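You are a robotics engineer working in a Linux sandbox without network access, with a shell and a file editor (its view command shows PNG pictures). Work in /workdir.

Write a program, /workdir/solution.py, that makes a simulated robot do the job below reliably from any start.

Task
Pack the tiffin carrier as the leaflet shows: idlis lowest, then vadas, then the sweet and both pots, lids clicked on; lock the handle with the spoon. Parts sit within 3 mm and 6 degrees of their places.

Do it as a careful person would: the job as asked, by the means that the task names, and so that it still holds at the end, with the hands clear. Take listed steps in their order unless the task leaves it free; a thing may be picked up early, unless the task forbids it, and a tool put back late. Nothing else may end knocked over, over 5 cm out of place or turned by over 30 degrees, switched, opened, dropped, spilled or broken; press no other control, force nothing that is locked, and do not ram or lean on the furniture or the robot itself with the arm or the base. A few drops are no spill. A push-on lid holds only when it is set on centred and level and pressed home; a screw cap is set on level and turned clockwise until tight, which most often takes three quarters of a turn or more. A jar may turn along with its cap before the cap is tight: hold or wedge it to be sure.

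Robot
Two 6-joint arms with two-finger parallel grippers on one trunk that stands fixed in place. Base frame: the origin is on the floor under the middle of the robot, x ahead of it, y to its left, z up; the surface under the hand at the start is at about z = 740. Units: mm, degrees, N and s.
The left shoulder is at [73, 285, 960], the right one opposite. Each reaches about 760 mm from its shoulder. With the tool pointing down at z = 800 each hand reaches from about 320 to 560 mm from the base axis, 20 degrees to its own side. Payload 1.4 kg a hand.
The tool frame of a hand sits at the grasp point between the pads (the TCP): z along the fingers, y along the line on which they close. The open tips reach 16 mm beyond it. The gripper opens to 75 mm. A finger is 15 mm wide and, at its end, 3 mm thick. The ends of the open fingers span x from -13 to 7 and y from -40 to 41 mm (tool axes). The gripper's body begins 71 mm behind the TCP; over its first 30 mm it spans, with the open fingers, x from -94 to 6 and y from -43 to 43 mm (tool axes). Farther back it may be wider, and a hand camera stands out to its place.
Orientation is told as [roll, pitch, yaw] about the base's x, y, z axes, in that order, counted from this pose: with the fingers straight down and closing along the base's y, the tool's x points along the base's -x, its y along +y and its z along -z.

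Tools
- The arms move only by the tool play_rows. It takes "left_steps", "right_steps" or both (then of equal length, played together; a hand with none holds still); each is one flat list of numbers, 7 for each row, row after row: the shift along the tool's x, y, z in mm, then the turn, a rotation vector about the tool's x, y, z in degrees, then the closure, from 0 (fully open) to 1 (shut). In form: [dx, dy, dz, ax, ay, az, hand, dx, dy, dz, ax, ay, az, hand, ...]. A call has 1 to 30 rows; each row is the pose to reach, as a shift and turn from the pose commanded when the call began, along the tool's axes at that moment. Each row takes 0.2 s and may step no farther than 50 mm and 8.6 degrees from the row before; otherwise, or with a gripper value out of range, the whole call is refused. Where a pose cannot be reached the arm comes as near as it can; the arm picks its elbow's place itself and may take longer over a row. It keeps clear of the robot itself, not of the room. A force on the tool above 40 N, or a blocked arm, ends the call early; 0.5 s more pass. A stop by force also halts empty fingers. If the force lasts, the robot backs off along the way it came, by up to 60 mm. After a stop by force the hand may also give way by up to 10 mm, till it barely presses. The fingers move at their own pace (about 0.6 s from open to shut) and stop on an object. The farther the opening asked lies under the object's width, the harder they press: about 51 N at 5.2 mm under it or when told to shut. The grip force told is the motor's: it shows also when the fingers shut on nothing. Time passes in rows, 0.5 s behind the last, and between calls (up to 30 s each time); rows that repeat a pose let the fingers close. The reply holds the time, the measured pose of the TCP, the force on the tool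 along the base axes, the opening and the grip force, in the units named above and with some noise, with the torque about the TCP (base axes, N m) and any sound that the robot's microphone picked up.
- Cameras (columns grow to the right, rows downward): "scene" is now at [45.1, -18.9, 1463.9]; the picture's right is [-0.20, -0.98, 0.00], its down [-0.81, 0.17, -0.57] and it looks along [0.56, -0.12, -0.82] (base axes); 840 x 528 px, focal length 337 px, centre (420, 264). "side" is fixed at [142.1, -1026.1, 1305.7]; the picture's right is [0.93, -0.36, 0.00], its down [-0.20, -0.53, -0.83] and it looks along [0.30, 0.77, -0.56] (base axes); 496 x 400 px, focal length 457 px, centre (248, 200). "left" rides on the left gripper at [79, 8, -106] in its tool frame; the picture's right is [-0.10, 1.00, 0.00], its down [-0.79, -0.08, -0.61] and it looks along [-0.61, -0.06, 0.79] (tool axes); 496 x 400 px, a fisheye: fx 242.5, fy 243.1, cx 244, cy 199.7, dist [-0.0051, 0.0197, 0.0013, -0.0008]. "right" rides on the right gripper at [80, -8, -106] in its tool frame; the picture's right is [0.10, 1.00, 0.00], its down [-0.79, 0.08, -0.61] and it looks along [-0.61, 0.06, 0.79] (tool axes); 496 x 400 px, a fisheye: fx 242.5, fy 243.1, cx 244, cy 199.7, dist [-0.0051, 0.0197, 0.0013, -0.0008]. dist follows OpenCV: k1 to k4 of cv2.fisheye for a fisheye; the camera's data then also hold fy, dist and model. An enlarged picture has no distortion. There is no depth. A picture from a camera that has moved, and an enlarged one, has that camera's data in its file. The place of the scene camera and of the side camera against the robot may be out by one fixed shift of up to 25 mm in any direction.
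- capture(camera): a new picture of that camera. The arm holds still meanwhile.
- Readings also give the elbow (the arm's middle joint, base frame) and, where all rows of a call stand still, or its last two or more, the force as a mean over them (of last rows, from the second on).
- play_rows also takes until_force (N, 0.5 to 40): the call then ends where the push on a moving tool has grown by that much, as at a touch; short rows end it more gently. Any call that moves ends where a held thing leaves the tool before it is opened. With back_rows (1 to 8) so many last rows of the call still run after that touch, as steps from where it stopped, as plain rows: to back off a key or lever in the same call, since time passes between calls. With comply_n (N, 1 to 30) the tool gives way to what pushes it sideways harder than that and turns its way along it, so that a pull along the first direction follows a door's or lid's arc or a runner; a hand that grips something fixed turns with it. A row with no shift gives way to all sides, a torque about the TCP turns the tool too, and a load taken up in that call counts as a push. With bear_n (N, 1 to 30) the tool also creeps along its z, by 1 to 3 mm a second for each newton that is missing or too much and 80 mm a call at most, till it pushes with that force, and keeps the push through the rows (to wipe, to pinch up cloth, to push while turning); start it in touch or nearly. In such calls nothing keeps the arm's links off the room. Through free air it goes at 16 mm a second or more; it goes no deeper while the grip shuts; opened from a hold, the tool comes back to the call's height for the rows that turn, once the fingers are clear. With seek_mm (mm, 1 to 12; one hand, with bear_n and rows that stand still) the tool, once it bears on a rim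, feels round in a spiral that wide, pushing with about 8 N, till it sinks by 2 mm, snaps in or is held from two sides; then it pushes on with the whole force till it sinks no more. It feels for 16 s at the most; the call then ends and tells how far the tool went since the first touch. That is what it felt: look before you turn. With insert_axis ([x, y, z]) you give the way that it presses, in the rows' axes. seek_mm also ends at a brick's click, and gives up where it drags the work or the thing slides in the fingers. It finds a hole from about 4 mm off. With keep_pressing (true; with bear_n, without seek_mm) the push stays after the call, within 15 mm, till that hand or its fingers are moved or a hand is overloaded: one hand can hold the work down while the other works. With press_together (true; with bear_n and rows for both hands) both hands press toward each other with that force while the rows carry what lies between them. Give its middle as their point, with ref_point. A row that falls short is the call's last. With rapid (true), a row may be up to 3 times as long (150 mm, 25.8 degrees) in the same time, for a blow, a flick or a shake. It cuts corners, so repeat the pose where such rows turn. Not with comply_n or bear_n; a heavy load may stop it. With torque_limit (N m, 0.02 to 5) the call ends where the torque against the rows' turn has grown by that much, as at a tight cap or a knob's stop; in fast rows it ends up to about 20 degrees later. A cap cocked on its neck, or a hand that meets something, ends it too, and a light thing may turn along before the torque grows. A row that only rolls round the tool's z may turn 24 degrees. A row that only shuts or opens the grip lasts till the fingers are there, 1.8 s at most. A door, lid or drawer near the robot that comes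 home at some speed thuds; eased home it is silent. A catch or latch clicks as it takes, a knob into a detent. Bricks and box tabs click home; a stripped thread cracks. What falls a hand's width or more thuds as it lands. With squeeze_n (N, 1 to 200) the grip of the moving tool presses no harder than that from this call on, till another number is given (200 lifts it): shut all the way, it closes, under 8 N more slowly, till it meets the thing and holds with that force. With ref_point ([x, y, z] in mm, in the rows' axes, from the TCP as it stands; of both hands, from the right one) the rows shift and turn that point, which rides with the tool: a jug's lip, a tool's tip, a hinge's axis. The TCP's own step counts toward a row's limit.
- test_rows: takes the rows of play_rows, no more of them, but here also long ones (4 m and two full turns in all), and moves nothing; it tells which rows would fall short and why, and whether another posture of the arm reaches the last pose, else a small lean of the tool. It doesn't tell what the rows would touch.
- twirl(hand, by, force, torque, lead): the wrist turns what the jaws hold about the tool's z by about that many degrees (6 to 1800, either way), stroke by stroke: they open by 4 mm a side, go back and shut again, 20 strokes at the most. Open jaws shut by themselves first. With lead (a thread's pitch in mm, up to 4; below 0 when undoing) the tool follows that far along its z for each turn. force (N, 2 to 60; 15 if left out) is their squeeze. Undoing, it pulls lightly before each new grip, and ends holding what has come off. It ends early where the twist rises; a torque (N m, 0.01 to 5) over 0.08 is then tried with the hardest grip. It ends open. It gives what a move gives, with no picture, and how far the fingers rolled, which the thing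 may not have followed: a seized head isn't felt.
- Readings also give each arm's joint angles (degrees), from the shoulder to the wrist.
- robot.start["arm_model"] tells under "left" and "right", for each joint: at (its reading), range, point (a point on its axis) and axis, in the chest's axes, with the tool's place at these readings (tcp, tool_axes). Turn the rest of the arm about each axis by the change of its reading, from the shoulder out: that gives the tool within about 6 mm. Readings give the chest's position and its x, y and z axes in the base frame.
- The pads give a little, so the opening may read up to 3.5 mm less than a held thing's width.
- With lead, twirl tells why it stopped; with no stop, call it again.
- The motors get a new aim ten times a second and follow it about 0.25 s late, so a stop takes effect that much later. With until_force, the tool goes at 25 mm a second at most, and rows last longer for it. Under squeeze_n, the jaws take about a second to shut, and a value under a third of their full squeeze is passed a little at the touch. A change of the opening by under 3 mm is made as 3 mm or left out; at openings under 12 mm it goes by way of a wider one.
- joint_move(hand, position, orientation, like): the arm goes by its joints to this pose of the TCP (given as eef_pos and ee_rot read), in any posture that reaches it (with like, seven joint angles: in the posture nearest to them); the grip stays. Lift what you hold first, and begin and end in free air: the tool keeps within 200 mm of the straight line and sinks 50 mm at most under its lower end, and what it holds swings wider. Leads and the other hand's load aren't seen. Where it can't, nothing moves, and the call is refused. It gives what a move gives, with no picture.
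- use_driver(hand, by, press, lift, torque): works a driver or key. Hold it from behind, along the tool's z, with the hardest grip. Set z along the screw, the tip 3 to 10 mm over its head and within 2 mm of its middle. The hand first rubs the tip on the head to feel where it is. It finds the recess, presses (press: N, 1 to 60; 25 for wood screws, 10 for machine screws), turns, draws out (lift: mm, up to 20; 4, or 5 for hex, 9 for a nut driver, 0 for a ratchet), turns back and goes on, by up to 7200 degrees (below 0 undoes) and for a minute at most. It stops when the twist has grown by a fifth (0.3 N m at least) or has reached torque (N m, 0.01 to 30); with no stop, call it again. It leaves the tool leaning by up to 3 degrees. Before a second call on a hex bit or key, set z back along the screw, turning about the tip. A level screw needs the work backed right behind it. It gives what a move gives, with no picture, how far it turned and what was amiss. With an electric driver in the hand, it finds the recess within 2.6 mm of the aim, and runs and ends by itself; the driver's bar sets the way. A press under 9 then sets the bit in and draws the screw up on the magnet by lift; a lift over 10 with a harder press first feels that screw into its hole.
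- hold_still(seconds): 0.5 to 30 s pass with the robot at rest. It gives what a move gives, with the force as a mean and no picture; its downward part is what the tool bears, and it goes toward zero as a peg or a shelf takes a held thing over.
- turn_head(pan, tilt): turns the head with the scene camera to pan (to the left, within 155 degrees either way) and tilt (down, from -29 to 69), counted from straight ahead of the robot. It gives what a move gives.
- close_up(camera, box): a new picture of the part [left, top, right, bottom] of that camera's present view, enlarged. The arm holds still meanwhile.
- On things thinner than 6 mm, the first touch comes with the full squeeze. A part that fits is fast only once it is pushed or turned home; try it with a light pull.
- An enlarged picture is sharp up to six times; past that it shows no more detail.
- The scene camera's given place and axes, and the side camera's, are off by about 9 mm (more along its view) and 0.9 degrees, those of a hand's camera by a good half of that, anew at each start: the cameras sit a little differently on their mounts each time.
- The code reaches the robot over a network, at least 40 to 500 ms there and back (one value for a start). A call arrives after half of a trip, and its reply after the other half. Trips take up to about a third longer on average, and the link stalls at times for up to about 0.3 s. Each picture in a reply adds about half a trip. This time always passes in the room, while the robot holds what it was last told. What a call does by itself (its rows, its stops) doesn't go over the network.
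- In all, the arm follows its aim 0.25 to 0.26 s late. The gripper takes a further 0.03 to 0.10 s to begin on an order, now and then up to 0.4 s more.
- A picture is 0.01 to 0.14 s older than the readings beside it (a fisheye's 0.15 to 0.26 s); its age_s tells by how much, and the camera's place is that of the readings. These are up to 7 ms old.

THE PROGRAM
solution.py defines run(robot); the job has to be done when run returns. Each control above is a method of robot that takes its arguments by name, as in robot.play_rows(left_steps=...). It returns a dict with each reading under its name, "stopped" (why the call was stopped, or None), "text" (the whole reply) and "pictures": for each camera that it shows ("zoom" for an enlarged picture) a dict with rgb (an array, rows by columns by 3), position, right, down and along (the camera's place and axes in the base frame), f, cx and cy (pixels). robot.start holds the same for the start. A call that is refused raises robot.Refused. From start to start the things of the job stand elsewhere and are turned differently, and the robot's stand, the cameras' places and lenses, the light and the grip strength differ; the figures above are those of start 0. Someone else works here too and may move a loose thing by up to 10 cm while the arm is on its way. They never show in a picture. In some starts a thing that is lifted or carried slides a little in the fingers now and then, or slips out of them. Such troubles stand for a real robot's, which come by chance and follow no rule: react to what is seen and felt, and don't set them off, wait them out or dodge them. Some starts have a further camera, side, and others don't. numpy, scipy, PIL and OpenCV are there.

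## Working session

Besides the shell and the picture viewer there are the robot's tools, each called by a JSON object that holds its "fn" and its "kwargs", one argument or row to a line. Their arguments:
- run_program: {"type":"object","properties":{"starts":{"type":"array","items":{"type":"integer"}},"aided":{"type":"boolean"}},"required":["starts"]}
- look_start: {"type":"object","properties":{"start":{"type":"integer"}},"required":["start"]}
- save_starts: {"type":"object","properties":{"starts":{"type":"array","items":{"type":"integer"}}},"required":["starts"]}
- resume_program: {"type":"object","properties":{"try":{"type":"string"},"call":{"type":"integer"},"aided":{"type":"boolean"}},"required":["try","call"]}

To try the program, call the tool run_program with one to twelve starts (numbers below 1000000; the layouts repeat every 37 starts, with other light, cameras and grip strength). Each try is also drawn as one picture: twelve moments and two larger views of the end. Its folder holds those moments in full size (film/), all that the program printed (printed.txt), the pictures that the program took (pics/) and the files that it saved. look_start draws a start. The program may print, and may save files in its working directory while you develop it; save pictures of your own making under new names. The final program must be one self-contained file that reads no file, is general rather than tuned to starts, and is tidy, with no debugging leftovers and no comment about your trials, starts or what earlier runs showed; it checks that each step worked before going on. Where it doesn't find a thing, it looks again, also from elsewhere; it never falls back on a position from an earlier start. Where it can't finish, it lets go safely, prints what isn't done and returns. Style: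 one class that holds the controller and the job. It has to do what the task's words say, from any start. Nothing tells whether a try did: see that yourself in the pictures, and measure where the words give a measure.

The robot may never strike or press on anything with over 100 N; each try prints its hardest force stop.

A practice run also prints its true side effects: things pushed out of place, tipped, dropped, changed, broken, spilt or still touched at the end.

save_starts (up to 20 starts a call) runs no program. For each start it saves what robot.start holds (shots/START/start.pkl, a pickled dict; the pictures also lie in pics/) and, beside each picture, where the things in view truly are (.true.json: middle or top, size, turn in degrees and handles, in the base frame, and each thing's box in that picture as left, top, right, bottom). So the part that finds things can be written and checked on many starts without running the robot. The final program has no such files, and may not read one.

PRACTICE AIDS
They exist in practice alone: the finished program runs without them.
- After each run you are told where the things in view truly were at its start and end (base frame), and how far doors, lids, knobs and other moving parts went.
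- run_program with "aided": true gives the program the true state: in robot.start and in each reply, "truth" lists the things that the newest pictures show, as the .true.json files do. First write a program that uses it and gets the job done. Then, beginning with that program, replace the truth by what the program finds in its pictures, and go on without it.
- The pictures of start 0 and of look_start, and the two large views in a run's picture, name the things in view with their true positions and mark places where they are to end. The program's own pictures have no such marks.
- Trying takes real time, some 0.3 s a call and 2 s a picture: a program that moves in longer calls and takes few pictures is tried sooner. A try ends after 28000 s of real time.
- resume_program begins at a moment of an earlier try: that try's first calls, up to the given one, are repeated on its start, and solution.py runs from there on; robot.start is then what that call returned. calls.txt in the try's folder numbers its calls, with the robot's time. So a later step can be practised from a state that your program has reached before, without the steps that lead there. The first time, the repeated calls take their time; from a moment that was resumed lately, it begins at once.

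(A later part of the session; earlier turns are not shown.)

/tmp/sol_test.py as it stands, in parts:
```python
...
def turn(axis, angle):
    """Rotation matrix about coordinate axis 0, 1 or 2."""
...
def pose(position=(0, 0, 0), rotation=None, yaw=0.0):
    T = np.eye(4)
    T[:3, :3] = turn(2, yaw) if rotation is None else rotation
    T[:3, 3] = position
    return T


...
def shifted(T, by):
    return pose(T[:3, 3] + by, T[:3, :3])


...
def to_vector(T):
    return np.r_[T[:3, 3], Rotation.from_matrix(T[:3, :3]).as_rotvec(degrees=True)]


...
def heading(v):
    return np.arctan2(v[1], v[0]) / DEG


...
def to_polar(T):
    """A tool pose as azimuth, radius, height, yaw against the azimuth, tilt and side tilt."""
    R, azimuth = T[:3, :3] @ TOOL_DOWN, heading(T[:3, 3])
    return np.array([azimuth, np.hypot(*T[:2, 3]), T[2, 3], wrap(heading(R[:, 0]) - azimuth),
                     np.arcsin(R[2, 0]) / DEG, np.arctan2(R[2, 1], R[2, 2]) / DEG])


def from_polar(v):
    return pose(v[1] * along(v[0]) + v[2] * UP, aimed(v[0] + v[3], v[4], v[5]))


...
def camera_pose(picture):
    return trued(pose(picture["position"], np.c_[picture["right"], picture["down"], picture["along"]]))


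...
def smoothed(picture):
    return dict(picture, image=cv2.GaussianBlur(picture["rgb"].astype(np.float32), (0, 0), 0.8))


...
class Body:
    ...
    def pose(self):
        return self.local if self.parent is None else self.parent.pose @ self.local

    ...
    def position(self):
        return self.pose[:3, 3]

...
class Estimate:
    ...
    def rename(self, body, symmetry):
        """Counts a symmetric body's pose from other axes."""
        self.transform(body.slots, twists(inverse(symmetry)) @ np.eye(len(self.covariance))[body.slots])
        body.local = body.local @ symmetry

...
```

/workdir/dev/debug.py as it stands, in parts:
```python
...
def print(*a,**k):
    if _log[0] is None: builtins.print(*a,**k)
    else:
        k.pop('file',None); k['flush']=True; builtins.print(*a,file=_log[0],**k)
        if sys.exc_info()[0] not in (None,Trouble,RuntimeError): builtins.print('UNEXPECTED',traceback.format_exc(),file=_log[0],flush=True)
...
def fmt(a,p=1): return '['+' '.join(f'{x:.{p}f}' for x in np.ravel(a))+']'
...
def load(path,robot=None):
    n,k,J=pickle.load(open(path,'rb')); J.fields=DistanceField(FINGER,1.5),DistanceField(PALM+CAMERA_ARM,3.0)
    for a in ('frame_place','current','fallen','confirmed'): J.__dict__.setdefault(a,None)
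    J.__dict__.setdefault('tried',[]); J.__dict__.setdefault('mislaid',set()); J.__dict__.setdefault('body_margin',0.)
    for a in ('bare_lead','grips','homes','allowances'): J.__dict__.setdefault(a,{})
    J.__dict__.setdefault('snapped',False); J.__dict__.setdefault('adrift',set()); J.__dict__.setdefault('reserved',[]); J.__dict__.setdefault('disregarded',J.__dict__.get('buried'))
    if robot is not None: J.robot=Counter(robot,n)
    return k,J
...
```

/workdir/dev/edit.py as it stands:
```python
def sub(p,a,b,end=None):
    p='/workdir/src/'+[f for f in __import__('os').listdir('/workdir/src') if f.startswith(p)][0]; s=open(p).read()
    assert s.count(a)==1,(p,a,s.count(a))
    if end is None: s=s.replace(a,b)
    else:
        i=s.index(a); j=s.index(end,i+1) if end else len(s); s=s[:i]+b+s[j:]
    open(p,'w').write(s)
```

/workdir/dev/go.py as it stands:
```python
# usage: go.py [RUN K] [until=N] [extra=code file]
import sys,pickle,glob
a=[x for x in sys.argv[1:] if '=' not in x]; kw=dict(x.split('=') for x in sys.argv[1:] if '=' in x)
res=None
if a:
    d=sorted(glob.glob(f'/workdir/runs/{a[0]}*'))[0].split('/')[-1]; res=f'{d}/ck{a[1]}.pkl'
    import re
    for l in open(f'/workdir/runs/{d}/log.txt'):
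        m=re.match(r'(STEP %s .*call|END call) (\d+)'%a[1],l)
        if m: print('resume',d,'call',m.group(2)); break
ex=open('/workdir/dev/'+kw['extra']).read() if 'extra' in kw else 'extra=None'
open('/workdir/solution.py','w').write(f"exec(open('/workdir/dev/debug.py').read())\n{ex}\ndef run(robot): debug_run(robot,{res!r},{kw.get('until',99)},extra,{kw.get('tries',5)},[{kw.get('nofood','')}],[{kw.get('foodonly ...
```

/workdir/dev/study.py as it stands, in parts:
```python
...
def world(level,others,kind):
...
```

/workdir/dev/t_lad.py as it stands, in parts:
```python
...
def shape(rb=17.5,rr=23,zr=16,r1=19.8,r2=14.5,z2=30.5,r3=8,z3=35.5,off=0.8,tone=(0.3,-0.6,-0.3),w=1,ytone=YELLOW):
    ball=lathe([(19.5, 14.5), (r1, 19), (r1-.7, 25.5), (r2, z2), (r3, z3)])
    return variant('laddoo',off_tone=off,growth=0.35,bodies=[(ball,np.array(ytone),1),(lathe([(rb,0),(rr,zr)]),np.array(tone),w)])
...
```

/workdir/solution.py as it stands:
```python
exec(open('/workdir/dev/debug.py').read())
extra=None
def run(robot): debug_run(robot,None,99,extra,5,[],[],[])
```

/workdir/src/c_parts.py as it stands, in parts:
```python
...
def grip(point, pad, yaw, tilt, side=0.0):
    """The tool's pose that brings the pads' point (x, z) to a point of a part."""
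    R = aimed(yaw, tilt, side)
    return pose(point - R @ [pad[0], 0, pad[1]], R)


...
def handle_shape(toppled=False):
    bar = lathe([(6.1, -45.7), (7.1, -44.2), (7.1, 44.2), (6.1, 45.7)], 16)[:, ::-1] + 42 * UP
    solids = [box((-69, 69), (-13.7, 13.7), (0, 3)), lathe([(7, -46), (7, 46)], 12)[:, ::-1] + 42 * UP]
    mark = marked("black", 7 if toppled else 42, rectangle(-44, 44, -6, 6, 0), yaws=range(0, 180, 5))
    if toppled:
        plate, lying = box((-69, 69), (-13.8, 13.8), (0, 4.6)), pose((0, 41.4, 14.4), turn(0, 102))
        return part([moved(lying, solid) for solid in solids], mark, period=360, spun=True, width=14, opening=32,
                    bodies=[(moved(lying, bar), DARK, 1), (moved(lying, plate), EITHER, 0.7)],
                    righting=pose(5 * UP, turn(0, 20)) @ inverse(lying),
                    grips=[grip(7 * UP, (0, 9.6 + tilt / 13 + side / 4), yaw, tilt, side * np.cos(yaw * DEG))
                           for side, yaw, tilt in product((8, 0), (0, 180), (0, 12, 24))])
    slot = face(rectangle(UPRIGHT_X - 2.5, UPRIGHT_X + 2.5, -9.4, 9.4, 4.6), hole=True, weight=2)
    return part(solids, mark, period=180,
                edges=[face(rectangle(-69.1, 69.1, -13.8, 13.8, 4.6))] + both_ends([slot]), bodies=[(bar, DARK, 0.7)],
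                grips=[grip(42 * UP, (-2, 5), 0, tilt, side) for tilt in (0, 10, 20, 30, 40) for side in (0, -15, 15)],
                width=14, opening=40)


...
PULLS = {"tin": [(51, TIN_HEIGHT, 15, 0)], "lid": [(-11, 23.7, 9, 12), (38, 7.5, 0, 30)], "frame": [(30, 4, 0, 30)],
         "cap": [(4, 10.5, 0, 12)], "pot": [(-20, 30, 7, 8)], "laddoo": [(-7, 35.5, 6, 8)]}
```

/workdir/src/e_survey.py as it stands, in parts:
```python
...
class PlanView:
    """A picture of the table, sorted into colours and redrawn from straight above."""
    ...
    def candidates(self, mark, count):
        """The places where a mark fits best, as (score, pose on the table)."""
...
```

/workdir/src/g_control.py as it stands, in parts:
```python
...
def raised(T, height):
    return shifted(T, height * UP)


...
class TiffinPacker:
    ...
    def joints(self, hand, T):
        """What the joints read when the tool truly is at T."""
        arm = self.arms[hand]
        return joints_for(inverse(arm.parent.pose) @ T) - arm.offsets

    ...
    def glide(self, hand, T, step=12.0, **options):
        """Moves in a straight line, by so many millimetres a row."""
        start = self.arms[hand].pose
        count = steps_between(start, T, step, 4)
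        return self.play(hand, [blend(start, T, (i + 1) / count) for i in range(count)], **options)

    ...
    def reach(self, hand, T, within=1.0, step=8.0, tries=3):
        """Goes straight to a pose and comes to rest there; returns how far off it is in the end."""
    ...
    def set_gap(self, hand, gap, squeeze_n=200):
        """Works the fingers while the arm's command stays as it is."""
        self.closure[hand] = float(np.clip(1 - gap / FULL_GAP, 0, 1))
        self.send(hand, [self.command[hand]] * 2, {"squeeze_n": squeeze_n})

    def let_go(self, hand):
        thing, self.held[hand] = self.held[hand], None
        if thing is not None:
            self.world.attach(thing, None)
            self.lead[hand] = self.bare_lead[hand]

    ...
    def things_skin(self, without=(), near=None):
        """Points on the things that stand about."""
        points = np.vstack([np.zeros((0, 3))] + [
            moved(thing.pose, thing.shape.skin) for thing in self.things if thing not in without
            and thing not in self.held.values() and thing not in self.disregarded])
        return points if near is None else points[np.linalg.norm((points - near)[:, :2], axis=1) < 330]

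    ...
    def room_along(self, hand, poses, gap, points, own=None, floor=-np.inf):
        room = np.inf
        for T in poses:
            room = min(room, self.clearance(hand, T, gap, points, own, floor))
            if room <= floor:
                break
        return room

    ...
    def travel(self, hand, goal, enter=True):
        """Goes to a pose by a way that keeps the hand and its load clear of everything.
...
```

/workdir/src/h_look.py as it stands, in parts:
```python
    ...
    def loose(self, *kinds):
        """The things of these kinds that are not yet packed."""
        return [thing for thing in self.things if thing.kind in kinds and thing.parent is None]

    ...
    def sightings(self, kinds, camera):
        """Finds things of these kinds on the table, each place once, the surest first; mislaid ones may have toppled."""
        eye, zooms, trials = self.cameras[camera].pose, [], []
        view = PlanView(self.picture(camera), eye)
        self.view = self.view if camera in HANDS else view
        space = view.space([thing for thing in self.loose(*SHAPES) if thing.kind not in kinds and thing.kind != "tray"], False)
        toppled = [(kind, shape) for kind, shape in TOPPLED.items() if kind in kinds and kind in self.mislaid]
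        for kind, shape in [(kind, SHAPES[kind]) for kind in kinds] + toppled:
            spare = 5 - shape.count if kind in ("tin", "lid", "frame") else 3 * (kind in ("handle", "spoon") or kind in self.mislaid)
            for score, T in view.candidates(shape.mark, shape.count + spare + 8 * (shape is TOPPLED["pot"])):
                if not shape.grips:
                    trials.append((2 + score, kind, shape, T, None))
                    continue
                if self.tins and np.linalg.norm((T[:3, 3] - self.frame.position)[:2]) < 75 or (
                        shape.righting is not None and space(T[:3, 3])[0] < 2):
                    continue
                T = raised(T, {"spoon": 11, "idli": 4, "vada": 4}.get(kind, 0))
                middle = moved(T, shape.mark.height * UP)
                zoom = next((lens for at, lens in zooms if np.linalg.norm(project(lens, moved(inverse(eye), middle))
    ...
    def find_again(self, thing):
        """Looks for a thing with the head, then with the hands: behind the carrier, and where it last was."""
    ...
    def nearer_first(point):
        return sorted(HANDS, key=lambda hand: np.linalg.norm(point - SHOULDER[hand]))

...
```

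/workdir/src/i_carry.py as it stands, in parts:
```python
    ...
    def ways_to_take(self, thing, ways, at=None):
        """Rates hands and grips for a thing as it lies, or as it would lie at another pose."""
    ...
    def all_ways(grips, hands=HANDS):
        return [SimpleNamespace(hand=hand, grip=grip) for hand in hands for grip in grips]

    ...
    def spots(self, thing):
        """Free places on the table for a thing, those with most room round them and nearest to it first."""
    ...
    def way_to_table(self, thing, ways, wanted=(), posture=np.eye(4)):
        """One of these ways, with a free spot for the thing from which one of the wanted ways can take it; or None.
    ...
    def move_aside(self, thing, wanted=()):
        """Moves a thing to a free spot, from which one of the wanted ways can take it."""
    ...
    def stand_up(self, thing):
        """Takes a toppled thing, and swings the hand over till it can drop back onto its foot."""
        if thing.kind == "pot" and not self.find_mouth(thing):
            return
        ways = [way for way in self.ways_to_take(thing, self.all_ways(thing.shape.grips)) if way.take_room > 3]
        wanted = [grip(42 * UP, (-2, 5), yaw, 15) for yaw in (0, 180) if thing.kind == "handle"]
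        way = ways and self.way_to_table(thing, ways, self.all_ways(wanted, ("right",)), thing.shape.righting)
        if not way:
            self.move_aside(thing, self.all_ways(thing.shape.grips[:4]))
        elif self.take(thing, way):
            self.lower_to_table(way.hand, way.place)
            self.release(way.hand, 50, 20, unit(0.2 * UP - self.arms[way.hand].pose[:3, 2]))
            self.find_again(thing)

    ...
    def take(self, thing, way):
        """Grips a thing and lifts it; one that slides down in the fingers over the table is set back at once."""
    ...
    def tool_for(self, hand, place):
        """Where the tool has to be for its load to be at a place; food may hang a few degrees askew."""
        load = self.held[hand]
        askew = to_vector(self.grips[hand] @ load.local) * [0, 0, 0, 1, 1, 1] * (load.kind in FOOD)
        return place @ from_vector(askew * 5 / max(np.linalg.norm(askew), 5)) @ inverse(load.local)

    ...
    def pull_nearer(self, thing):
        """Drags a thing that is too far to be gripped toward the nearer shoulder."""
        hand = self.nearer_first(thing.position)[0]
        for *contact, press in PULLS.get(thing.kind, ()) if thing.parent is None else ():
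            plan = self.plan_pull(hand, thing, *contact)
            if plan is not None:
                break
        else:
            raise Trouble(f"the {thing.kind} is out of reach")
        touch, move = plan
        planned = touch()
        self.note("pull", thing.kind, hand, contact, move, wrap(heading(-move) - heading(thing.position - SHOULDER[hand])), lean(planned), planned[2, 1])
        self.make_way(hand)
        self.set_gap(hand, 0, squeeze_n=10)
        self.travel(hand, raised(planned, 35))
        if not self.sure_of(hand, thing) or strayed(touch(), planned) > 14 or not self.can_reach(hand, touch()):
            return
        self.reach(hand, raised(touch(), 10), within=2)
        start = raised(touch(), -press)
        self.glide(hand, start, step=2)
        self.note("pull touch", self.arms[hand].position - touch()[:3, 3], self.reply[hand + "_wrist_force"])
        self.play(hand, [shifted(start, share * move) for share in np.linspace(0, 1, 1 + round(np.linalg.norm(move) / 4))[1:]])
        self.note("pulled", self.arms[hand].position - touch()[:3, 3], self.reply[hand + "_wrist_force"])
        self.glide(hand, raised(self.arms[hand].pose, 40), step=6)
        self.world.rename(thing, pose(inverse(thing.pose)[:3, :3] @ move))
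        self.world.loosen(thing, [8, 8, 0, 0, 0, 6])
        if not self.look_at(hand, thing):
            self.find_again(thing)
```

```bash
cd /workdir; cat > /tmp/e3.py <<'EOF'
exec(open('/workdir/dev/edit.py').read())
sub('i','self.move_aside(thing, self.all_ways(thing.shape.grips[:4]))','self.move_aside(thing, self.all_ways(thing.shape.grips[:4], self.nearer_first(thing.position)[:1]))')
EOF
python /tmp/e3.py; cat > /tmp/t1.py <<'EOF'
import sys; sys.argv=['x']
exec(open('/workdir/dev/debug.py').read())
def pic(r,n):
    j=json.load(open(f'/workdir/runs/{r}/pics/{n}.json')); j['rgb']=np.array(Image.open(f'/workdir/runs/{r}/pics/{n}.png').convert('RGB')); 
    for k in ('position','right','down','along'): j[k]=np.array(j[k])
    return smoothed(j)
print(json.load(open('/workdir/runs/039_start43/pics/868_scene.json')).keys())
for n in ('863_scene','868_scene','873_scene'):
    L=pic('039_start43',n); v=PlanView(L,camera_pose(L))
    print(n,[(round(float(s),2),T[:2,3].tolist()) for s,T in v.candidates(TOPPLED['pot'].mark,12)])
for k in ('pot','laddoo'):
    s=TOPPLED[k]; print(k,s.height,s.radius,s.breadth,s.skin.min(0),s.skin.max(0),to_vector(s.righting))
k,J=load('/workdir/runs/039_start43/ckrec2.pkl'); h,t=J.fallen
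for h in HANDS: J.arms[h].read=J.joints(h,shifted(from_polar(J.PARKED[h]),SHOULDER[h]))
for kind in ('pot','laddoo'):
  t.shape=TOPPLED[kind]
  for at in ((505,-250),(560,-100),(330,-330)):
    for yaw in range(0,360,45):
        t.local=pose(np.r_[at,TABLE],yaw=yaw); t0=time.time()
        ways=[w for w in J.ways_to_take(t,J.all_ways(t.shape.grips)) if w.take_room>3]
        way=ways and J.way_to_table(t,ways,[],t.shape.righting)
        print(kind,at,yaw,len(ways),way and (way.hand,fmt(to_polar(way.grip)[4:],0),round(way.take_room),round(way.put_room),fmt(way.place[:3,3],0),fmt(to_polar(shifted(way.place@way.grip,-SHOULDER[way.hand]))[3:],0)),f'{time.time()-t0:.1f}s',flush=True)
EOF
timeout 500 python /tmp/t1.py
```

```text
dict_keys(['position', 'right', 'down', 'along', 'f', 'cx', 'cy', 'age_s'])
863_scene [(0.88, [300.0, -597.0]), (0.83, [513.0, -234.0]), (0.67, [372.0, -42.0]), (0.67, [432.0, -513.0]), (0.67, [420.0, -615.0]), (0.66, [468.0, -30.0]), (0.59, [570.0, -36.0]), (0.59, [426.0, -558.0]), (0.57, [1032.0, -831.0]), (0.56, [876.0, -870.0]), (0.55, [1032.0, -786.0]), (0.54, [468.0, -81.0])]
868_scene [(0.89, [306.0, -591.0]), (0.83, [519.0, -225.0]), (0.71, [438.0, -507.0]), (0.7, [381.0, -27.0]), (0.7, [426.0, -615.0]), (0.65, [399.0, -81.0]), (0.59, [699.0, -870.0]), (0.58, [1035.0, -792.0]), (0.57, [1032.0, -723.0]), (0.57, [432.0, -564.0]), (0.57, [1032.0, -684.0]), (0.57, [594.0, -876.0])]
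873_scene [(0.89, [300.0, -597.0]), (0.84, [513.0, -234.0]), (0.7, [375.0, -33.0]), (0.65, [432.0, -513.0]), (0.64, [468.0, -30.0]), (0.59, [423.0, -597.0]), (0.58, [570.0, -36.0]), (0.58, [393.0, -90.0]), (0.58, [468.0, -81.0]), (0.57, [876.0, -870.0]), (0.56, [1032.0, -783.0]), (0.55, [1032.0, -825.0])]
pot 40.0 23.021728866442675 19.0 [-14. -21.   0.] [14. 21. 42.] [ 17.61   0.    11.31   0.   -57.     0.  ]
laddoo 42.0 22.74313083108832 19.0 [-13.5 -23.    0. ] [22. 23. 46.] [ 20.31   0.     9.34   0.   -62.     0.  ]
pot (505, -250) 0 6 None 32.7s
pot (505, -250) 45 5 None 34.1s
pot (505, -250) 90 6 ('right', '[-18 0]', 8, 26, '[518 -260 751]', '[-5 39 0]') 1.6s
pot (505, -250) 135 4 ('right', '[34 18]', 24, 39, '[500 -242 751]', '[-95 -23 18]') 1.4s
pot (505, -250) 180 9 ('right', '[34 -18]', 36, 39, '[509 -245 751]', '[-125 -23 -18]') 1.9s
pot (505, -250) 225 8 ('right', '[34 -18]', 31, 39, '[509 -245 751]', '[-125 -23 -18]') 1.9s
pot (505, -250) 270 11 ('right', '[-18 0]', 39, 26, '[518 -260 751]', '[-5 39 0]') 1.9s
pot (505, -250) 315 4 ('right', '[-18 18]', 39, 20, '[518 -260 751]', '[-5 39 18]') 1.2s
pot (560, -100) 0 0 [] 0.0s
pot (560, -100) 45 2 None 22.0s
pot (560, -100) 90 1 None 17.5s
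pot (560, -100) 135 0 [] 0.1s
pot (560, -100) 180 0 [] 0.1s
pot (560, -100) 225 2 ('right', '[34 18]', 24, 26, '[580 -82 751]', '[-111 -23 18]') 1.8s
pot (560, -100) 270 6 ('right', '[-28 0]', 33, 19, '[595 -91 751]', '[9 29 0]') 2.0s
pot (560, -100) 315 0 [] 0.1s
pot (330, -330) 0 5 ('right', '[-18 18]', 12, 13, '[315 -351 751]', '[45 39 18]') 1.7s
pot (330, -330) 45 11 ('right', '[-18 -18]', 8, 17, '[335 -369 751]', '[-18 39 -18]') 1.2s
pot (330, -330) 90 19 ('right', '[34 0]', 24, 32, '[305 -351 751]', '[-17 -23 -0]') 1.9s
pot (330, -330) 135 7 ('right', '[44 0]', 5, 37, '[305 -351 751]', '[-17 -13 -0]') 1.9s
pot (330, -330) 180 2 None 20.0s
pot (330, -330) 225 12 ('right', '[34 0]', 21, 32, '[305 -351 751]', '[-17 -23 -0]') 1.5s
pot (330, -330) 270 18 ('right', '[34 0]', 13, 32, '[305 -351 751]', '[-17 -23 -0]') 1.7s
pot (330, -330) 315 9 ('right', '[-18 18]', 14, 13, '[315 -351 751]', '[45 39 18]') 1.7s
laddoo (505, -250) 0 6 None 35.9s
laddoo (505, -250) 45 5 None 37.3s
laddoo (505, -250) 90 6 ('right', '[-18 0]', 8, 11, '[520 -260 749]', '[-5 44 0]') 1.9s
laddoo (505, -250) 135 4 ('right', '[34 18]', 24, 28, '[500 -240 749]', '[-95 -28 18]') 1.9s
laddoo (505, -250) 180 9 ('right', '[34 -18]', 37, 28, '[510 -242 749]', '[-125 -28 -18]') 1.9s
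laddoo (505, -250) 225 8 ('right', '[34 -18]', 33, 28, '[510 -242 749]', '[-125 -28 -18]') 1.6s
laddoo (505, -250) 270 11 ('right', '[-28 0]', 39, 37, '[520 -260 749]', '[-5 34 0]') 1.9s
laddoo (505, -250) 315 4 ('right', '[-18 18]', 38, 14, '[518 -250 749]', '[25 44 18]') 1.8s
laddoo (560, -100) 0 0 [] 0.1s
laddoo (560, -100) 45 1 None 19.9s
laddoo (560, -100) 90 1 None 18.9s
laddoo (560, -100) 135 0 [] 0.1s
laddoo (560, -100) 180 0 [] 0.1s
laddoo (560, -100) 225 2 ('right', '[34 18]', 22, 24, '[580 -80 749]', '[-111 -28 18]') 1.1s
laddoo (560, -100) 270 6 ('right', '[-28 0]', 31, 19, '[598 -90 749]', '[9 34 0]') 1.8s
laddoo (560, -100) 315 0 [] 0.1s
laddoo (330, -330) 0 5 ('right', '[-18 18]', 14, 14, '[318 -350 749]', '[45 44 18]') 1.9s
laddoo (330, -330) 45 11 ('right', '[-18 -18]', 10, 14, '[338 -370 749]', '[-18 44 -18]') 2.0s
laddoo (330, -330) 90 19 ('right', '[34 0]', 26, 16, '[302 -350 749]', '[-17 -28 -0]') 2.1s
laddoo (330, -330) 135 7 ('right', '[44 0]', 6, 33, '[302 -350 749]', '[-17 -18 -0]') 1.6s
laddoo (330, -330) 180 2 None 23.0s
laddoo (330, -330) 225 12 ('right', '[44 0]', 23, 33, '[302 -350 749]', '[-17 -18 -0]') 2.0s
laddoo (330, -330) 270 18 ('right', '[34 0]', 13, 16, '[302 -350 749]', '[-17 -28 -0]') 1.4s
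laddoo (330, -330) 315 9 ('right', '[-18 18]', 15, 14, '[318 -350 749]', '[45 44 18]') 1.4s
```

```bash
cd /workdir; cat > /tmp/e4.py <<'EOF'
exec(open('/workdir/dev/edit.py').read())
sub('h','''            spare = 5 - shape.count if kind in ("tin", "lid", "frame") else 3 * (kind in ("handle", "spoon") or kind in self.mislaid)
            for score, T in view.candidates(shape.mark, shape.count + spare + 8 * (shape is TOPPLED["pot"])):
''','''            count = shape.count + 3 * (kind in ("handle", "spoon")) + 4 * (kind in self.mislaid)
            for score, T in view.candidates(shape.mark, max(count, 5 * (kind in ("tin", "lid", "frame")))):
''')
sub('c','for side in (0, -15, 15)],','for side in (0, -15, 15, -30, 30)],')
sub('c','''"pot": [(-20, 30, 7, 8)], "laddoo": [(-7, 35.5, 6, 8)]}''','''"pot": [(-20, 30, 7, 8)], "laddoo": [(-7, 35.5, 6, 8)],
         "idli": [(-15, 22, 7, 7)], "vada": [(-15, 20, 7, 7)]}''')
sub('i','''        for *contact, press in PULLS.get(thing.kind, ()) if thing.parent is None else ():
''','''        pulls = PULLS.get(thing.kind, ()) if thing.shape.righting is None else [(-8, thing.shape.height, 9, 8)]
        for *contact, press in pulls if thing.parent is None else ():
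''')
EOF
python /tmp/e4.py; cat > dev/x_fall.py <<'EOF'
def extra(J):
    me=int(os.getcwd().split('start')[-1])
    def tr(name): print('   TRUTH',[(t['centre'],t['yaw'],t['tilt']) for t in J.robot.truth if t['name']==name])
    for kind,name in (('pot','chutney pot'),('laddoo','laddoo sweet')):
      try:
        h=min(J.loose(kind),key=lambda t:min(np.linalg.norm(t.position-SHOULDER[x]) for x in HANDS))
        ways=[w for w in J.ways_to_take(h,J.all_ways([h.shape.pinch.grip(t,0,0) for t in (38,44)])) if w.take_room>4]
        way=None
        for sp in J.spots(h)[:400]:
            for yaw in np.random.default_rng(me).permutation(np.arange(0,360,30)):
                place=sp@pose(yaw=yaw)@pose(25*UP,turn(1,68))
                for w in ways:
                    if J.room_along(w.hand,[raised(place@w.grip,r) for r in (0,40)],70,J.things_skin([h]))>7: way=w; break
                if way: break
            if way: break
        way.put_room=0
        if not J.take(h,way): continue
        hand=way.hand; arm=J.arms[hand]
        J.travel(hand,raised(J.tool_for(hand,place),30)); J.reach(hand,J.tool_for(hand,place))
        J.let_go(hand); J.set_gap(hand,72); J.glide(hand,shifted(arm.pose,-70*arm.pose[:3,2]))
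        if me%2: J.HEAD_POSES=()
        J.find_again(h); print('   FOUND toppled',h.shape.righting is not None,fmt(h.position),heading(h.pose[:,0])); tr(name)
        J.HEAD_POSES=TiffinPacker.HEAD_POSES
        for k in range(3):
            if h.shape.righting is None: break
            t0=time.time(); J.stand_up(h); print('   STOOD',h.shape.righting is None,fmt(h.position),heading(h.pose[:,0]),time.time()-t0); tr(name)
      except Exception: print(traceback.format_exc())
    J.HEAD_POSES=()
    for kind in ('idli','cap')[me%2:][:1]:
        t=J.loose(kind)[0]; p=t.position.copy(); J.world.rename(t,pose((20,10,0))); J.find_again(t); print('   HAND FOUND',kind,t.position-p)
EOF
python dev/go.py until=2 extra=x_fall.py
```

```text
(no output)
```

{"fn": "run_program", "kwargs": {
  "starts": [42,43,44,47],
  "aided": true
}}

```text
start 42: the program ran to its end; ended at 384 s after 170 calls; force stops 0; side effects: none; picture: runs/040_start42/film.png
truly, at the start (base frame, mm): tiffin frame middle [613.0, -226.0, 833.0], turned -91.0 degrees; tiffin tin middle [391.0, -150.0, 766.0], turned -15.0 degrees; tiffin tin middle [583.0, -397.0, 766.0], turned 60.0 degrees; tiffin tin middle [608.0, 45.0, 766.0], turned 101.0 degrees; idli middle [424.0, 226.0, 755.0], turned -97.0 degrees; vada middle [347.0, 236.0, 754.0], turned -97.0 degrees; idli middle [414.0, 149.0, 755.0], turned -97.0 degrees; vada middle [337.0, 159.0, 754.0], turned -97.0 degrees; idli middle [404.0, 71.0, 755.0], turned -97.0 degrees; vada middle [327.0, 82.0, 754.0], turned -97.0 degrees; chutney pot middle [274.0, -117.0, 755.0], turned 0.0 degrees; chutney pot middle [259.0, -200.0, 755.0], turned 59.0 degrees; laddoo sweet middle [522.0, -111.0, 758.0], turned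 19.0 degrees; tiffin lid middle [591.0, -614.0, 752.0], turned 169.0 degrees; carrying handle middle [403.0, -552.0, 765.0], turned 119.0 degrees; tiffin spoon middle [266.0, -556.0, 754.0], turned -90.0 degrees
truly, at the end (base frame, mm): tiffin frame middle [613.0, -226.0, 833.0], turned -91.0 degrees; tiffin tin middle [391.0, -150.0, 766.0], turned -15.0 degrees; tiffin tin middle [506.0, -395.0, 766.0], turned 58.0 degrees; tiffin tin middle [608.0, 45.0, 766.0], turned 101.0 degrees; idli middle [424.0, 226.0, 755.0], turned -97.0 degrees; vada middle [347.0, 236.0, 754.0], turned -97.0 degrees; idli middle [414.0, 149.0, 755.0], turned -97.0 degrees; vada middle [337.0, 159.0, 754.0], turned -97.0 degrees; idli middle [404.0, 71.0, 755.0], turned -97.0 degrees; vada middle [327.0, 82.0, 754.0], turned -97.0 degrees; chutney pot middle [274.0, -117.0, 755.0], turned 0.0 degrees; chutney pot middle [298.0, -230.0, 755.0], turned 108.0 degrees; laddoo sweet middle [504.0, -122.0, 763.0], turned -145.0 degrees; tiffin lid middle [591.0, -614.0, 752.0], turned 169.0 degrees; carrying handle middle [403.0, -552.0, 765.0], turned 119.0 degrees; tiffin spoon middle [266.0, -556.0, 754.0], turned -90.0 degrees
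/tmp/all_0.py:743: RuntimeWarning: overflow encountered in multiply
  distance = cv2.distanceTransform(free, cv2.DIST_L2, 5) * self.CELL

start 43: the program ran to its end; ended at 310 s after 149 calls; force stops 0; side effects: none; picture: runs/040_start43/film.png
truly, at the start (base frame, mm): tiffin frame middle [455.0, -168.0, 833.0], turned 90.0 degrees; tiffin tin middle [570.0, -3.0, 766.0], turned -169.0 degrees; tiffin tin middle [483.0, -364.0, 766.0], turned 23.0 degrees; tiffin tin middle [545.0, 275.0, 766.0], turned -27.0 degrees; idli middle [382.0, 266.0, 755.0], turned -90.0 degrees; vada middle [304.0, 266.0, 754.0], turned -90.0 degrees; idli middle [383.0, 188.0, 755.0], turned -90.0 degrees; vada middle [305.0, 188.0, 754.0], turned -90.0 degrees; idli middle [383.0, 110.0, 755.0], turned -90.0 degrees; vada middle [305.0, 110.0, 754.0], turned -90.0 degrees; chutney pot middle [319.0, -88.0, 755.0], turned -7.0 degrees; chutney pot middle [391.0, -54.0, 755.0], turned -65.0 degrees; laddoo sweet middle [643.0, -260.0, 758.0], turned 144.0 degrees; tiffin lid middle [612.0, -556.0, 752.0], turned -57.0 degrees; carrying handle middle [430.0, -595.0, 765.0], turned -98.0 degrees; tiffin spoon middle [316.0, -541.0, 754.0], turned -104.0 degrees
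truly, at the end (base frame, mm): tiffin frame middle [455.0, -168.0, 833.0], turned 90.0 degrees; tiffin tin middle [570.0, -3.0, 766.0], turned -169.0 degrees; tiffin tin middle [483.0, -364.0, 766.0], turned 23.0 degrees; tiffin tin middle [545.0, 275.0, 766.0], turned -27.0 degrees; idli middle [382.0, 266.0, 755.0], turned -90.0 degrees; vada middle [304.0, 266.0, 754.0], turned -90.0 degrees; idli middle [383.0, 188.0, 755.0], turned -90.0 degrees; vada middle [305.0, 188.0, 754.0], turned -90.0 degrees; idli middle [383.0, 110.0, 755.0], turned -90.0 degrees; vada middle [305.0, 110.0, 754.0], turned -90.0 degrees; chutney pot middle [295.0, -79.0, 755.0], turned 35.0 degrees; chutney pot middle [391.0, -54.0, 755.0], turned -65.0 degrees; laddoo sweet middle [615.0, -280.0, 763.0], turned -111.0 degrees; tiffin lid middle [612.0, -556.0, 752.0], turned -57.0 degrees; carrying handle middle [430.0, -595.0, 765.0], turned -98.0 degrees; tiffin spoon middle [316.0, -541.0, 754.0], turned -104.0 degrees
/tmp/all_0.py:743: RuntimeWarning: overflow encountered in multiply
  distance = cv2.distanceTransform(free, cv2.DIST_L2, 5) * self.CELL

start 44: the program ran to its end; ended at 279 s after 146 calls; force stops 0; side effects: none; picture: runs/040_start44/film.png
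truly, at the start (base frame, mm): tiffin frame middle [452.0, -195.0, 833.0], turned 93.0 degrees; tiffin tin middle [577.0, -35.0, 766.0], turned 20.0 degrees; tiffin tin middle [584.0, -360.0, 766.0], turned -21.0 degrees; tiffin tin middle [576.0, 191.0, 766.0], turned 116.0 degrees; idli middle [376.0, 152.0, 755.0], turned -84.0 degrees; vada middle [299.0, 144.0, 754.0], turned -84.0 degrees; idli middle [385.0, 74.0, 755.0], turned -84.0 degrees; vada middle [307.0, 66.0, 754.0], turned -84.0 degrees; idli middle [393.0, -3.0, 755.0], turned -84.0 degrees; vada middle [315.0, -11.0, 754.0], turned -84.0 degrees; chutney pot middle [610.0, -175.0, 755.0], turned -145.0 degrees; chutney pot middle [308.0, -148.0, 755.0], turned 151.0 degrees; laddoo sweet middle [331.0, -258.0, 758.0], turned 154.0 degrees; tiffin lid middle [559.0, -575.0, 752.0], turned 70.0 degrees; carrying handle middle [375.0, -562.0, 765.0], turned -85.0 degrees; tiffin spoon middle [306.0, -549.0, 754.0], turned -89.0 degrees
truly, at the end (base frame, mm): tiffin frame middle [452.0, -195.0, 833.0], turned 93.0 degrees; tiffin tin middle [577.0, -35.0, 766.0], turned 20.0 degrees; tiffin tin middle [584.0, -360.0, 766.0], turned -21.0 degrees; tiffin tin middle [576.0, 191.0, 766.0], turned 116.0 degrees; idli middle [376.0, 152.0, 755.0], turned -84.0 degrees; vada middle [299.0, 144.0, 754.0], turned -84.0 degrees; idli middle [385.0, 74.0, 755.0], turned -84.0 degrees; vada middle [307.0, 66.0, 754.0], turned -84.0 degrees; idli middle [393.0, -3.0, 755.0], turned -84.0 degrees; vada middle [315.0, -11.0, 754.0], turned -84.0 degrees; chutney pot middle [610.0, -175.0, 755.0], turned -145.0 degrees; chutney pot middle [314.0, -142.0, 755.0], turned 102.0 degrees; laddoo sweet middle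 [342.0, -276.0, 763.0], turned 42.0 degrees; tiffin lid middle [559.0, -575.0, 752.0], turned 70.0 degrees; carrying handle middle [375.0, -562.0, 765.0], turned -85.0 degrees; tiffin spoon middle [306.0, -549.0, 754.0], turned -89.0 degrees
/tmp/all_0.py:743: RuntimeWarning: overflow encountered in multiply
  distance = cv2.distanceTransform(free, cv2.DIST_L2, 5) * self.CELL

start 47: the program ran to its end; ended at 291 s after 164 calls; force stops 0; side effects: none; picture: runs/040_start47/film.png
truly, at the start (base frame, mm): tiffin frame middle [561.0, -170.0, 833.0], turned -11.0 degrees; tiffin tin middle [551.0, 3.0, 766.0], turned 71.0 degrees; tiffin tin middle [567.0, -343.0, 766.0], turned -5.0 degrees; tiffin tin middle [556.0, 195.0, 766.0], turned -24.0 degrees; idli middle [366.0, 185.0, 755.0], turned -89.0 degrees; vada middle [288.0, 184.0, 754.0], turned -89.0 degrees; idli middle [367.0, 107.0, 755.0], turned -89.0 degrees; vada middle [289.0, 106.0, 754.0], turned -89.0 degrees; idli middle [368.0, 29.0, 755.0], turned -89.0 degrees; vada middle [290.0, 28.0, 754.0], turned -89.0 degrees; chutney pot middle [461.0, -637.0, 755.0], turned 27.0 degrees; chutney pot middle [364.0, -290.0, 755.0], turned 121.0 degrees; laddoo sweet middle [321.0, -92.0, 758.0], turned -160.0 degrees; tiffin lid middle [589.0, -613.0, 752.0], turned -24.0 degrees; carrying handle middle [399.0, -439.0, 765.0], turned 138.0 degrees; tiffin spoon middle [334.0, -615.0, 754.0], turned -116.0 degrees
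truly, at the end (base frame, mm): tiffin frame middle [561.0, -170.0, 833.0], turned -11.0 degrees; tiffin tin middle [551.0, 3.0, 766.0], turned 71.0 degrees; tiffin tin middle [567.0, -343.0, 766.0], turned -5.0 degrees; tiffin tin middle [556.0, 195.0, 766.0], turned -24.0 degrees; idli middle [366.0, 185.0, 755.0], turned -89.0 degrees; vada middle [288.0, 184.0, 754.0], turned -89.0 degrees; idli middle [367.0, 107.0, 755.0], turned -89.0 degrees; vada middle [289.0, 106.0, 754.0], turned -89.0 degrees; idli middle [368.0, 29.0, 755.0], turned -89.0 degrees; vada middle [290.0, 28.0, 754.0], turned -89.0 degrees; chutney pot middle [461.0, -637.0, 755.0], turned 27.0 degrees; chutney pot middle [402.0, -296.0, 755.0], turned 167.0 degrees; laddoo sweet middle [333.0, -96.0, 758.0], turned 107.0 degrees; tiffin lid middle [589.0, -613.0, 752.0], turned -24.0 degrees; carrying handle middle [399.0, -439.0, 765.0], turned 138.0 degrees; tiffin spoon middle [334.0, -615.0, 754.0], turned -116.0 degrees
/tmp/all_0.py:743: RuntimeWarning: overflow encountered in multiply
  distance = cv2.distanceTransform(free, cv2.DIST_L2, 5) * self.CELL
```

```bash
cd /workdir; for s in 42 43 44 47; do echo == $s; sed -n '/^END/,$p' runs/040_start$s/log.txt | grep -E "TRUTH|FOUND|STOOD|sighting|mouth|TROUBLE|TAKE|Error|File|pull" | cut -c1-170; done
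```

```text
== 42
  #60 TAKE pot0 right tilt 38 side 0 room 24/0 at [269 -197 740]
   #79 NOTE sighting pot False 0.86 0.96519184 [282.22 -114.11 739.70] -0.07
   #80 NOTE sighting pot False 0.29 0.681244 [322.03 260.64 740.91] 0.26
   #81 NOTE sighting pot False 0.33 0.66079587 [422.22 48.31 738.38] -0.47
   #82 NOTE sighting pot False 0.31 0.63810855 [298.20 60.23 740.09] -0.17
   #83 NOTE sighting pot False 0.28 0.5896535 [440.31 186.61 737.22] -0.28
   #83 NOTE sighting pot False 0.31 0.5893601 [430.10 110.04 738.60] -0.39
   #84 NOTE sighting pot True 0.63 0.8679619 [282.42 -230.06 736.72] 91.57
   #85 NOTE sighting pot True 0.27 0.64025617 [784.92 549.77 748.64] 128.01
   FOUND toppled True [281.5 -229.7 740.0] 91.87690611685491
   TRUTH [([274.0, -117.0, 755.0], 0.0, 0), ([272.0, -232.0, 761.0], 180.0, 90)]
   #89 NOTE mouth -1.00 2.4681346 [56.89 68.77 33.68]
  #89 TAKE pot0 right tilt 34 side 0 room 37/30 at [282 -230 740]
   #108 NOTE sighting pot False 0.85 0.9854192 [307.76 -227.16 738.46] -0.18
   #109 NOTE sighting pot False 0.86 0.9661394 [282.10 -114.32 739.67] -0.06
   #110 NOTE sighting pot False 0.30 0.6717031 [321.82 260.32 741.36] 0.01
   #111 NOTE sighting pot False 0.35 0.6610042 [421.39 46.72 738.48] 0.44
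   #112 NOTE sighting pot False 0.30 0.6443794 [297.94 60.77 744.37] 0.33
   #112 NOTE sighting pot False 0.29 0.5934072 [429.90 109.85 738.94] -0.04
   #113 NOTE sighting pot True 0.28 0.6102206 [783.77 548.82 753.17] 128.21
   #113 NOTE sighting pot True 0.20 0.5789783 [732.25 544.80 764.24] 126.34
   STOOD True [307.1 -226.7 740.0] -0.3551441050186552 94.20659470558167
   TRUTH [([274.0, -117.0, 755.0], 0.0, 0), ([298.0, -230.0, 755.0], 108.0, 0)]
  #113 TAKE laddoo0 right tilt 38 side 0 room 15/0 at [530 -105 740]
   #136 NOTE sighting laddoo False 0.50 0.6059357 [516.62 -113.74 740.98] -0.39
   #136 NOTE sighting laddoo True 0.61 0.66893464 [512.73 -112.09 737.03] -74.36
   FOUND toppled True [510.8 -111.8 740.0] -74.13733555169016
   TRUTH [([504.0, -122.0, 763.0], -145.0, 67)]
  #136 TAKE laddoo0 right tilt -28 side 0 room 8/15 at [511 -112 740]
   #144 NOTE sighting laddoo False 0.52 0.5793046 [516.39 -113.71 740.89] -0.34
   #144 NOTE sighting laddoo True 0.62 0.63554585 [512.76 -112.11 736.88] -74.06
   STOOD False [510.7 -111.8 740.0] -73.86046359591784 38.36068344116211
   TRUTH [([504.0, -122.0, 763.0], -145.0, 67)]
  #144 TAKE laddoo0 right tilt -28 side 0 room 8/15 at [511 -112 740]
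   #152 NOTE sighting laddoo False 0.51 0.5803631 [516.75 -113.78 740.74] -0.45
   #152 NOTE sighting laddoo True 0.63 0.6397509 [513.16 -112.11 736.30] -74.29
   STOOD False [510.7 -111.9 740.0] -74.00247679652462 34.49518847465515
   TRUTH [([504.0, -122.0, 763.0], -145.0, 67)]
  #152 TAKE laddoo0 right tilt -28 side 0 room 8/15 at [511 -112 740]
   #160 NOTE sighting laddoo False 0.50 0.6099635 [516.10 -113.54 741.22] -0.34
   #160 NOTE sighting laddoo True 0.62 0.6724429 [513.10 -111.96 736.38] -74.94
   STOOD False [510.7 -111.7 740.0] -74.7717298018223 35.813973903656006
   TRUTH [([504.0, -122.0, 763.0], -145.0, 67)]
   #164 NOTE sighting idli False 0.96 0.977228 [426.44 228.92 746.07] -0.01
   #165 NOTE sighting idli False 0.81 0.94241434 [417.48 151.85 745.00] 0.12
   #166 NOTE sighting idli False 0.65 0.8520035 [408.78 71.89 743.01] -0.10
   #167 NOTE sighting idli False 0.36 0.6756184 [329.75 -423.30 726.38] -0.13
   #168 NOTE sighting idli False 0.18 0.63482875 [620.61 8.51 750.58] -0.18
   #169 NOTE sighting idli False 0.27 0.5617671 [423.56 -599.89 742.23] 0.41
   #170 NOTE sighting idli False 0.16 0.52961963 [394.48 -184.56 748.82] -0.17
   HAND FOUND idli [-0.39 -1.28 -1.08]
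== 43
  #61 TAKE pot0 right tilt 38 side 0 room 25/0 at [326 -83 740]
   #80 NOTE sighting pot False 0.91 0.98980063 [394.90 -46.91 740.47] 0.20
   #81 NOTE sighting pot False 0.10 0.72186023 [405.74 225.55 735.46] 0.16
   #82 NOTE sighting pot False 0.17 0.6913781 [401.47 79.71 737.40] -0.04
   #83 NOTE sighting pot False 0.12 0.6456578 [362.66 141.75 737.69] 0.10
   #84 NOTE sighting pot False 0.14 0.6425509 [400.03 150.91 737.51] 0.07
   #85 NOTE sighting pot False 0.28 0.62000465 [280.68 272.54 738.26] -0.52
   #86 NOTE sighting pot True 0.77 0.94515806 [314.96 -85.14 742.48] 120.23
   #87 NOTE sighting pot True 0.34 0.7313709 [252.43 549.30 764.08] 179.64
   #88 NOTE sighting pot True 0.22 0.7183595 [568.97 541.30 723.76] 1.38
   #88 NOTE sighting pot True 0.30 0.6967748 [375.45 169.95 764.99] 69.43
   #89 NOTE sighting pot True 0.32 0.6869984 [713.68 539.17 731.40] 138.50
   FOUND toppled True [315.1 -85.1 740.0] 120.24341289171227
   TRUTH [([310.0, -90.0, 761.0], -151.0, 90), ([391.0, -54.0, 755.0], -65.0, 0)]
   #92 NOTE mouth -1.00 2.3308558 [40.06 54.81 32.17]
  #92 TAKE pot0 right tilt -18 side 18 room 12/29 at [315 -86 740]
   #113 NOTE sighting pot False 0.85 0.99737 [299.61 -75.14 739.54] 0.05
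   #114 NOTE sighting pot False 0.85 0.99670285 [395.38 -48.26 738.87] -0.16
   #115 NOTE sighting pot False 0.24 0.67899644 [272.87 287.38 738.87] 0.55
   #116 NOTE sighting pot False 0.31 0.6778348 [400.54 87.87 738.78] -0.61
   #117 NOTE sighting pot False 0.30 0.6658475 [277.15 84.90 741.86] 0.51
   #118 NOTE sighting pot False 0.31 0.583018 [399.02 291.36 734.04] -0.22
   #119 NOTE sighting pot True 0.14 0.7078025 [355.76 -893.23 752.69] 0.80
   #120 NOTE sighting pot True 0.39 0.6469651 [262.83 -889.09 752.23] 4.41
   STOOD True [299.4 -75.1 740.0] 0.03722502518155418 95.13765048980713
   TRUTH [([295.0, -79.0, 755.0], 35.0, 0), ([391.0, -54.0, 755.0], -65.0, 0)]
  #120 TAKE laddoo0 right tilt 38 side 0 room 29/0 at [651 -251 740]
   #142 NOTE sighting laddoo False 0.29 0.8439526 [628.77 -272.36 745.84] -0.08
   #142 NOTE sighting laddoo True 0.34 0.88061744 [622.93 -277.32 744.72] 97.78
   TROUBLE no place for the left camera to look from @ <module>/run/debug_run/extra/find_again/viewpoint
   TROUBLE lost the laddoo @ _run_code/<module>/run/debug_run/extra/find_again
  File "solution.py", line 23, in extra
    J.find_again(h); print('   FOUND toppled',h.shape.righting is not None,fmt(h.position),heading(h.pose[:,0])); tr(name)
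  File "/tmp/all_0.py", line 1477, in find_again
   #148 NOTE sighting cap False 0.88 1.0 [350.31 -274.08 742.46] 0.29
   #149 NOTE sighting cap False 0.92 0.9945736 [319.65 -152.22 742.81] 0.01
   HAND FOUND cap [-2.7  -0.27 -0.42]
== 44
  #58 TAKE pot0 right tilt 38 side 0 room 16/0 at [311 -144 740]
   #78 NOTE sighting pot False 0.85 0.9315246 [614.30 -173.37 737.67] -0.08
   #79 NOTE sighting pot False 0.28 0.6710852 [270.46 163.56 739.74] -0.18
   #80 NOTE sighting pot False 0.31 0.6467194 [289.31 -35.15 743.11] 0.03
   #81 NOTE sighting pot False 0.36 0.6446455 [413.15 -23.21 737.89] 0.41
   #82 NOTE sighting pot False 0.33 0.61567765 [393.39 177.63 736.52] 0.53
   #82 NOTE sighting pot False 0.27 0.5780158 [407.41 39.14 738.31] 0.63
   #82 NOTE sighting pot True 0.77 0.93047476 [323.08 -113.80 738.21] 88.88
   FOUND toppled True [322.4 -113.2 740.0] 88.95229226701505
   TRUTH [([610.0, -175.0, 755.0], -145.0, 0), ([320.0, -116.0, 761.0], -180.0, 90)]
   #86 NOTE mouth -1.00 0.9013049 [119.62 85.37 67.60]
  #86 TAKE pot0 left tilt 34 side 0 room 27/16 at [322 -113 740]
   #110 NOTE sighting pot False 0.85 0.97513485 [317.76 -139.73 738.50] -0.15
   #111 NOTE sighting pot False 0.85 0.9334584 [614.60 -174.85 737.65] 0.02
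   #112 NOTE sighting pot False 0.29 0.6694438 [270.96 162.87 739.28] -0.61
   #113 NOTE sighting pot False 0.32 0.6479942 [290.12 -36.66 741.30] 0.24
   #114 NOTE sighting pot False 0.36 0.6394235 [413.22 -24.41 738.52] 0.52
   #115 NOTE sighting pot False 0.33 0.6155563 [394.29 176.65 735.59] 0.42
   STOOD True [317.2 -139.5 740.0] -0.261052813269064 97.79387211799622
   TRUTH [([610.0, -175.0, 755.0], -145.0, 0), ([314.0, -142.0, 755.0], 102.0, 0)]
  #115 TAKE laddoo0 right tilt 38 side 0 room 21/0 at [333 -255 740]
   #136 NOTE sighting laddoo False 0.52 0.39412513 [346.21 -275.89 738.56] -0.28
   #136 NOTE sighting laddoo True 0.43 0.43567854 [342.91 -272.59 735.88] -47.58
   FOUND toppled False [345.5 -275.4 740.0] -0.4401346872239178
   TRUTH [([342.0, -276.0, 763.0], 42.0, 67)]
   #140 NOTE sighting idli False 0.82 0.9883797 [379.98 152.48 744.99] 0.01
   #141 NOTE sighting idli False 0.68 0.9192328 [388.31 72.42 742.43] -0.84
   #142 NOTE sighting idli False 0.79 0.8210528 [395.26 -2.95 744.32] 0.53
   #143 NOTE sighting idli False 0.28 0.64094144 [428.68 -443.05 728.25] -0.22
   #144 NOTE sighting idli False 0.29 0.6275813 [304.37 -659.49 731.31] -0.08
   #145 NOTE sighting idli False 0.22 0.61919963 [415.86 -160.77 755.63] -0.33
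   #146 NOTE sighting idli False 0.34 0.57724065 [294.77 -372.49 727.37] -0.41
   HAND FOUND idli [-0.64 -0.02 -0.69]
== 47
  #60 TAKE pot0 right tilt 44 side 0 room 14/0 at [357 -292 740]
   #78 NOTE sighting pot False 0.79 0.955929 [449.56 -643.71 739.74] 0.06
   #79 NOTE sighting pot False 0.16 0.681062 [379.48 129.54 736.68] -0.23
   #80 NOTE sighting pot False 0.20 0.64872706 [351.01 128.01 758.61] 0.36
   #81 NOTE sighting pot False 0.21 0.6484688 [377.56 -21.91 739.94] -0.03
   #82 NOTE sighting pot False 0.19 0.64275503 [378.33 53.76 736.79] -0.36
   #83 NOTE sighting pot False 0.27 0.6417146 [263.41 -25.29 742.67] 0.56
   #84 NOTE sighting pot True 0.56 0.93202573 [391.42 -303.37 742.84] 25.00
   #85 NOTE sighting pot True 0.19 0.83322597 [239.50 -266.35 741.28] 89.52
   #85 NOTE sighting pot True 0.43 0.7512284 [353.11 148.48 760.71] 85.16
   #86 NOTE sighting pot True 0.15 0.65408653 [772.80 -887.39 724.28] 3.64
   FOUND toppled True [394.4 -302.1 740.0] 25.335594647235954
   TRUTH [([461.0, -637.0, 755.0], 27.0, 0), ([403.0, -299.0, 761.0], 115.0, 90)]
   #89 NOTE mouth -1.00 0.9229348 [108.09 87.46 76.67]
  #89 TAKE pot0 right tilt -18 side 0 room 3/26 at [394 -302 740]
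   #110 NOTE sighting pot False 0.84 0.94730055 [393.18 -299.80 738.73] 0.14
   #111 NOTE sighting pot False 0.84 0.86987585 [452.52 -643.37 736.76] 0.30
   #112 NOTE sighting pot False 0.26 0.69098425 [250.95 201.78 739.16] -0.60
   #113 NOTE sighting pot False 0.36 0.6670968 [375.77 1.43 737.91] 0.02
   #114 NOTE sighting pot False 0.28 0.63520855 [251.54 -0.39 739.60] 0.47
   #115 NOTE sighting pot False 0.31 0.60952556 [376.37 204.24 734.31] 0.10
   #116 NOTE sighting pot True 0.47 0.7810896 [342.47 -399.48 753.50] 50.56
   #117 NOTE sighting pot True 0.45 0.6176075 [622.24 -193.87 739.39] 74.03
   #118 NOTE sighting pot True 0.49 0.60999787 [502.69 -190.24 758.48] 70.39
   STOOD True [392.5 -299.3 740.0] 0.19664591021305836 88.28646564483643
   TRUTH [([461.0, -637.0, 755.0], 27.0, 0), ([402.0, -296.0, 755.0], 167.0, 0)]
  #118 TAKE laddoo0 right tilt 44 side 0 room 16/0 at [313 -96 740]
   #137 NOTE sighting laddoo False 0.40 0.6343015 [326.57 -72.29 740.05] -0.22
   #137 NOTE sighting laddoo True 0.42 0.6823319 [324.05 -76.71 742.02] 32.43
   FOUND toppled True [324.1 -76.3 740.0] 32.791836667977805
   TRUTH [([337.0, -72.0, 763.0], 115.0, 67)]
  #137 TAKE laddoo0 left tilt 34 side 0 room 20/23 at [324 -76 740]
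   #160 NOTE sighting laddoo False 0.80 0.9317566 [325.18 -98.28 741.89] 0.23
   #160 NOTE sighting laddoo True 0.51 0.9732159 [322.22 -96.89 737.84] -24.43
   STOOD True [325.9 -98.5 740.0] 0.40289267331494266 79.23898506164551
   TRUTH [([333.0, -96.0, 758.0], 107.0, 0)]
   #164 NOTE sighting cap False 0.92 0.99774575 [379.17 -189.30 742.53] -0.23
   HAND FOUND cap [-1.12  0.13 -0.1 ]
```

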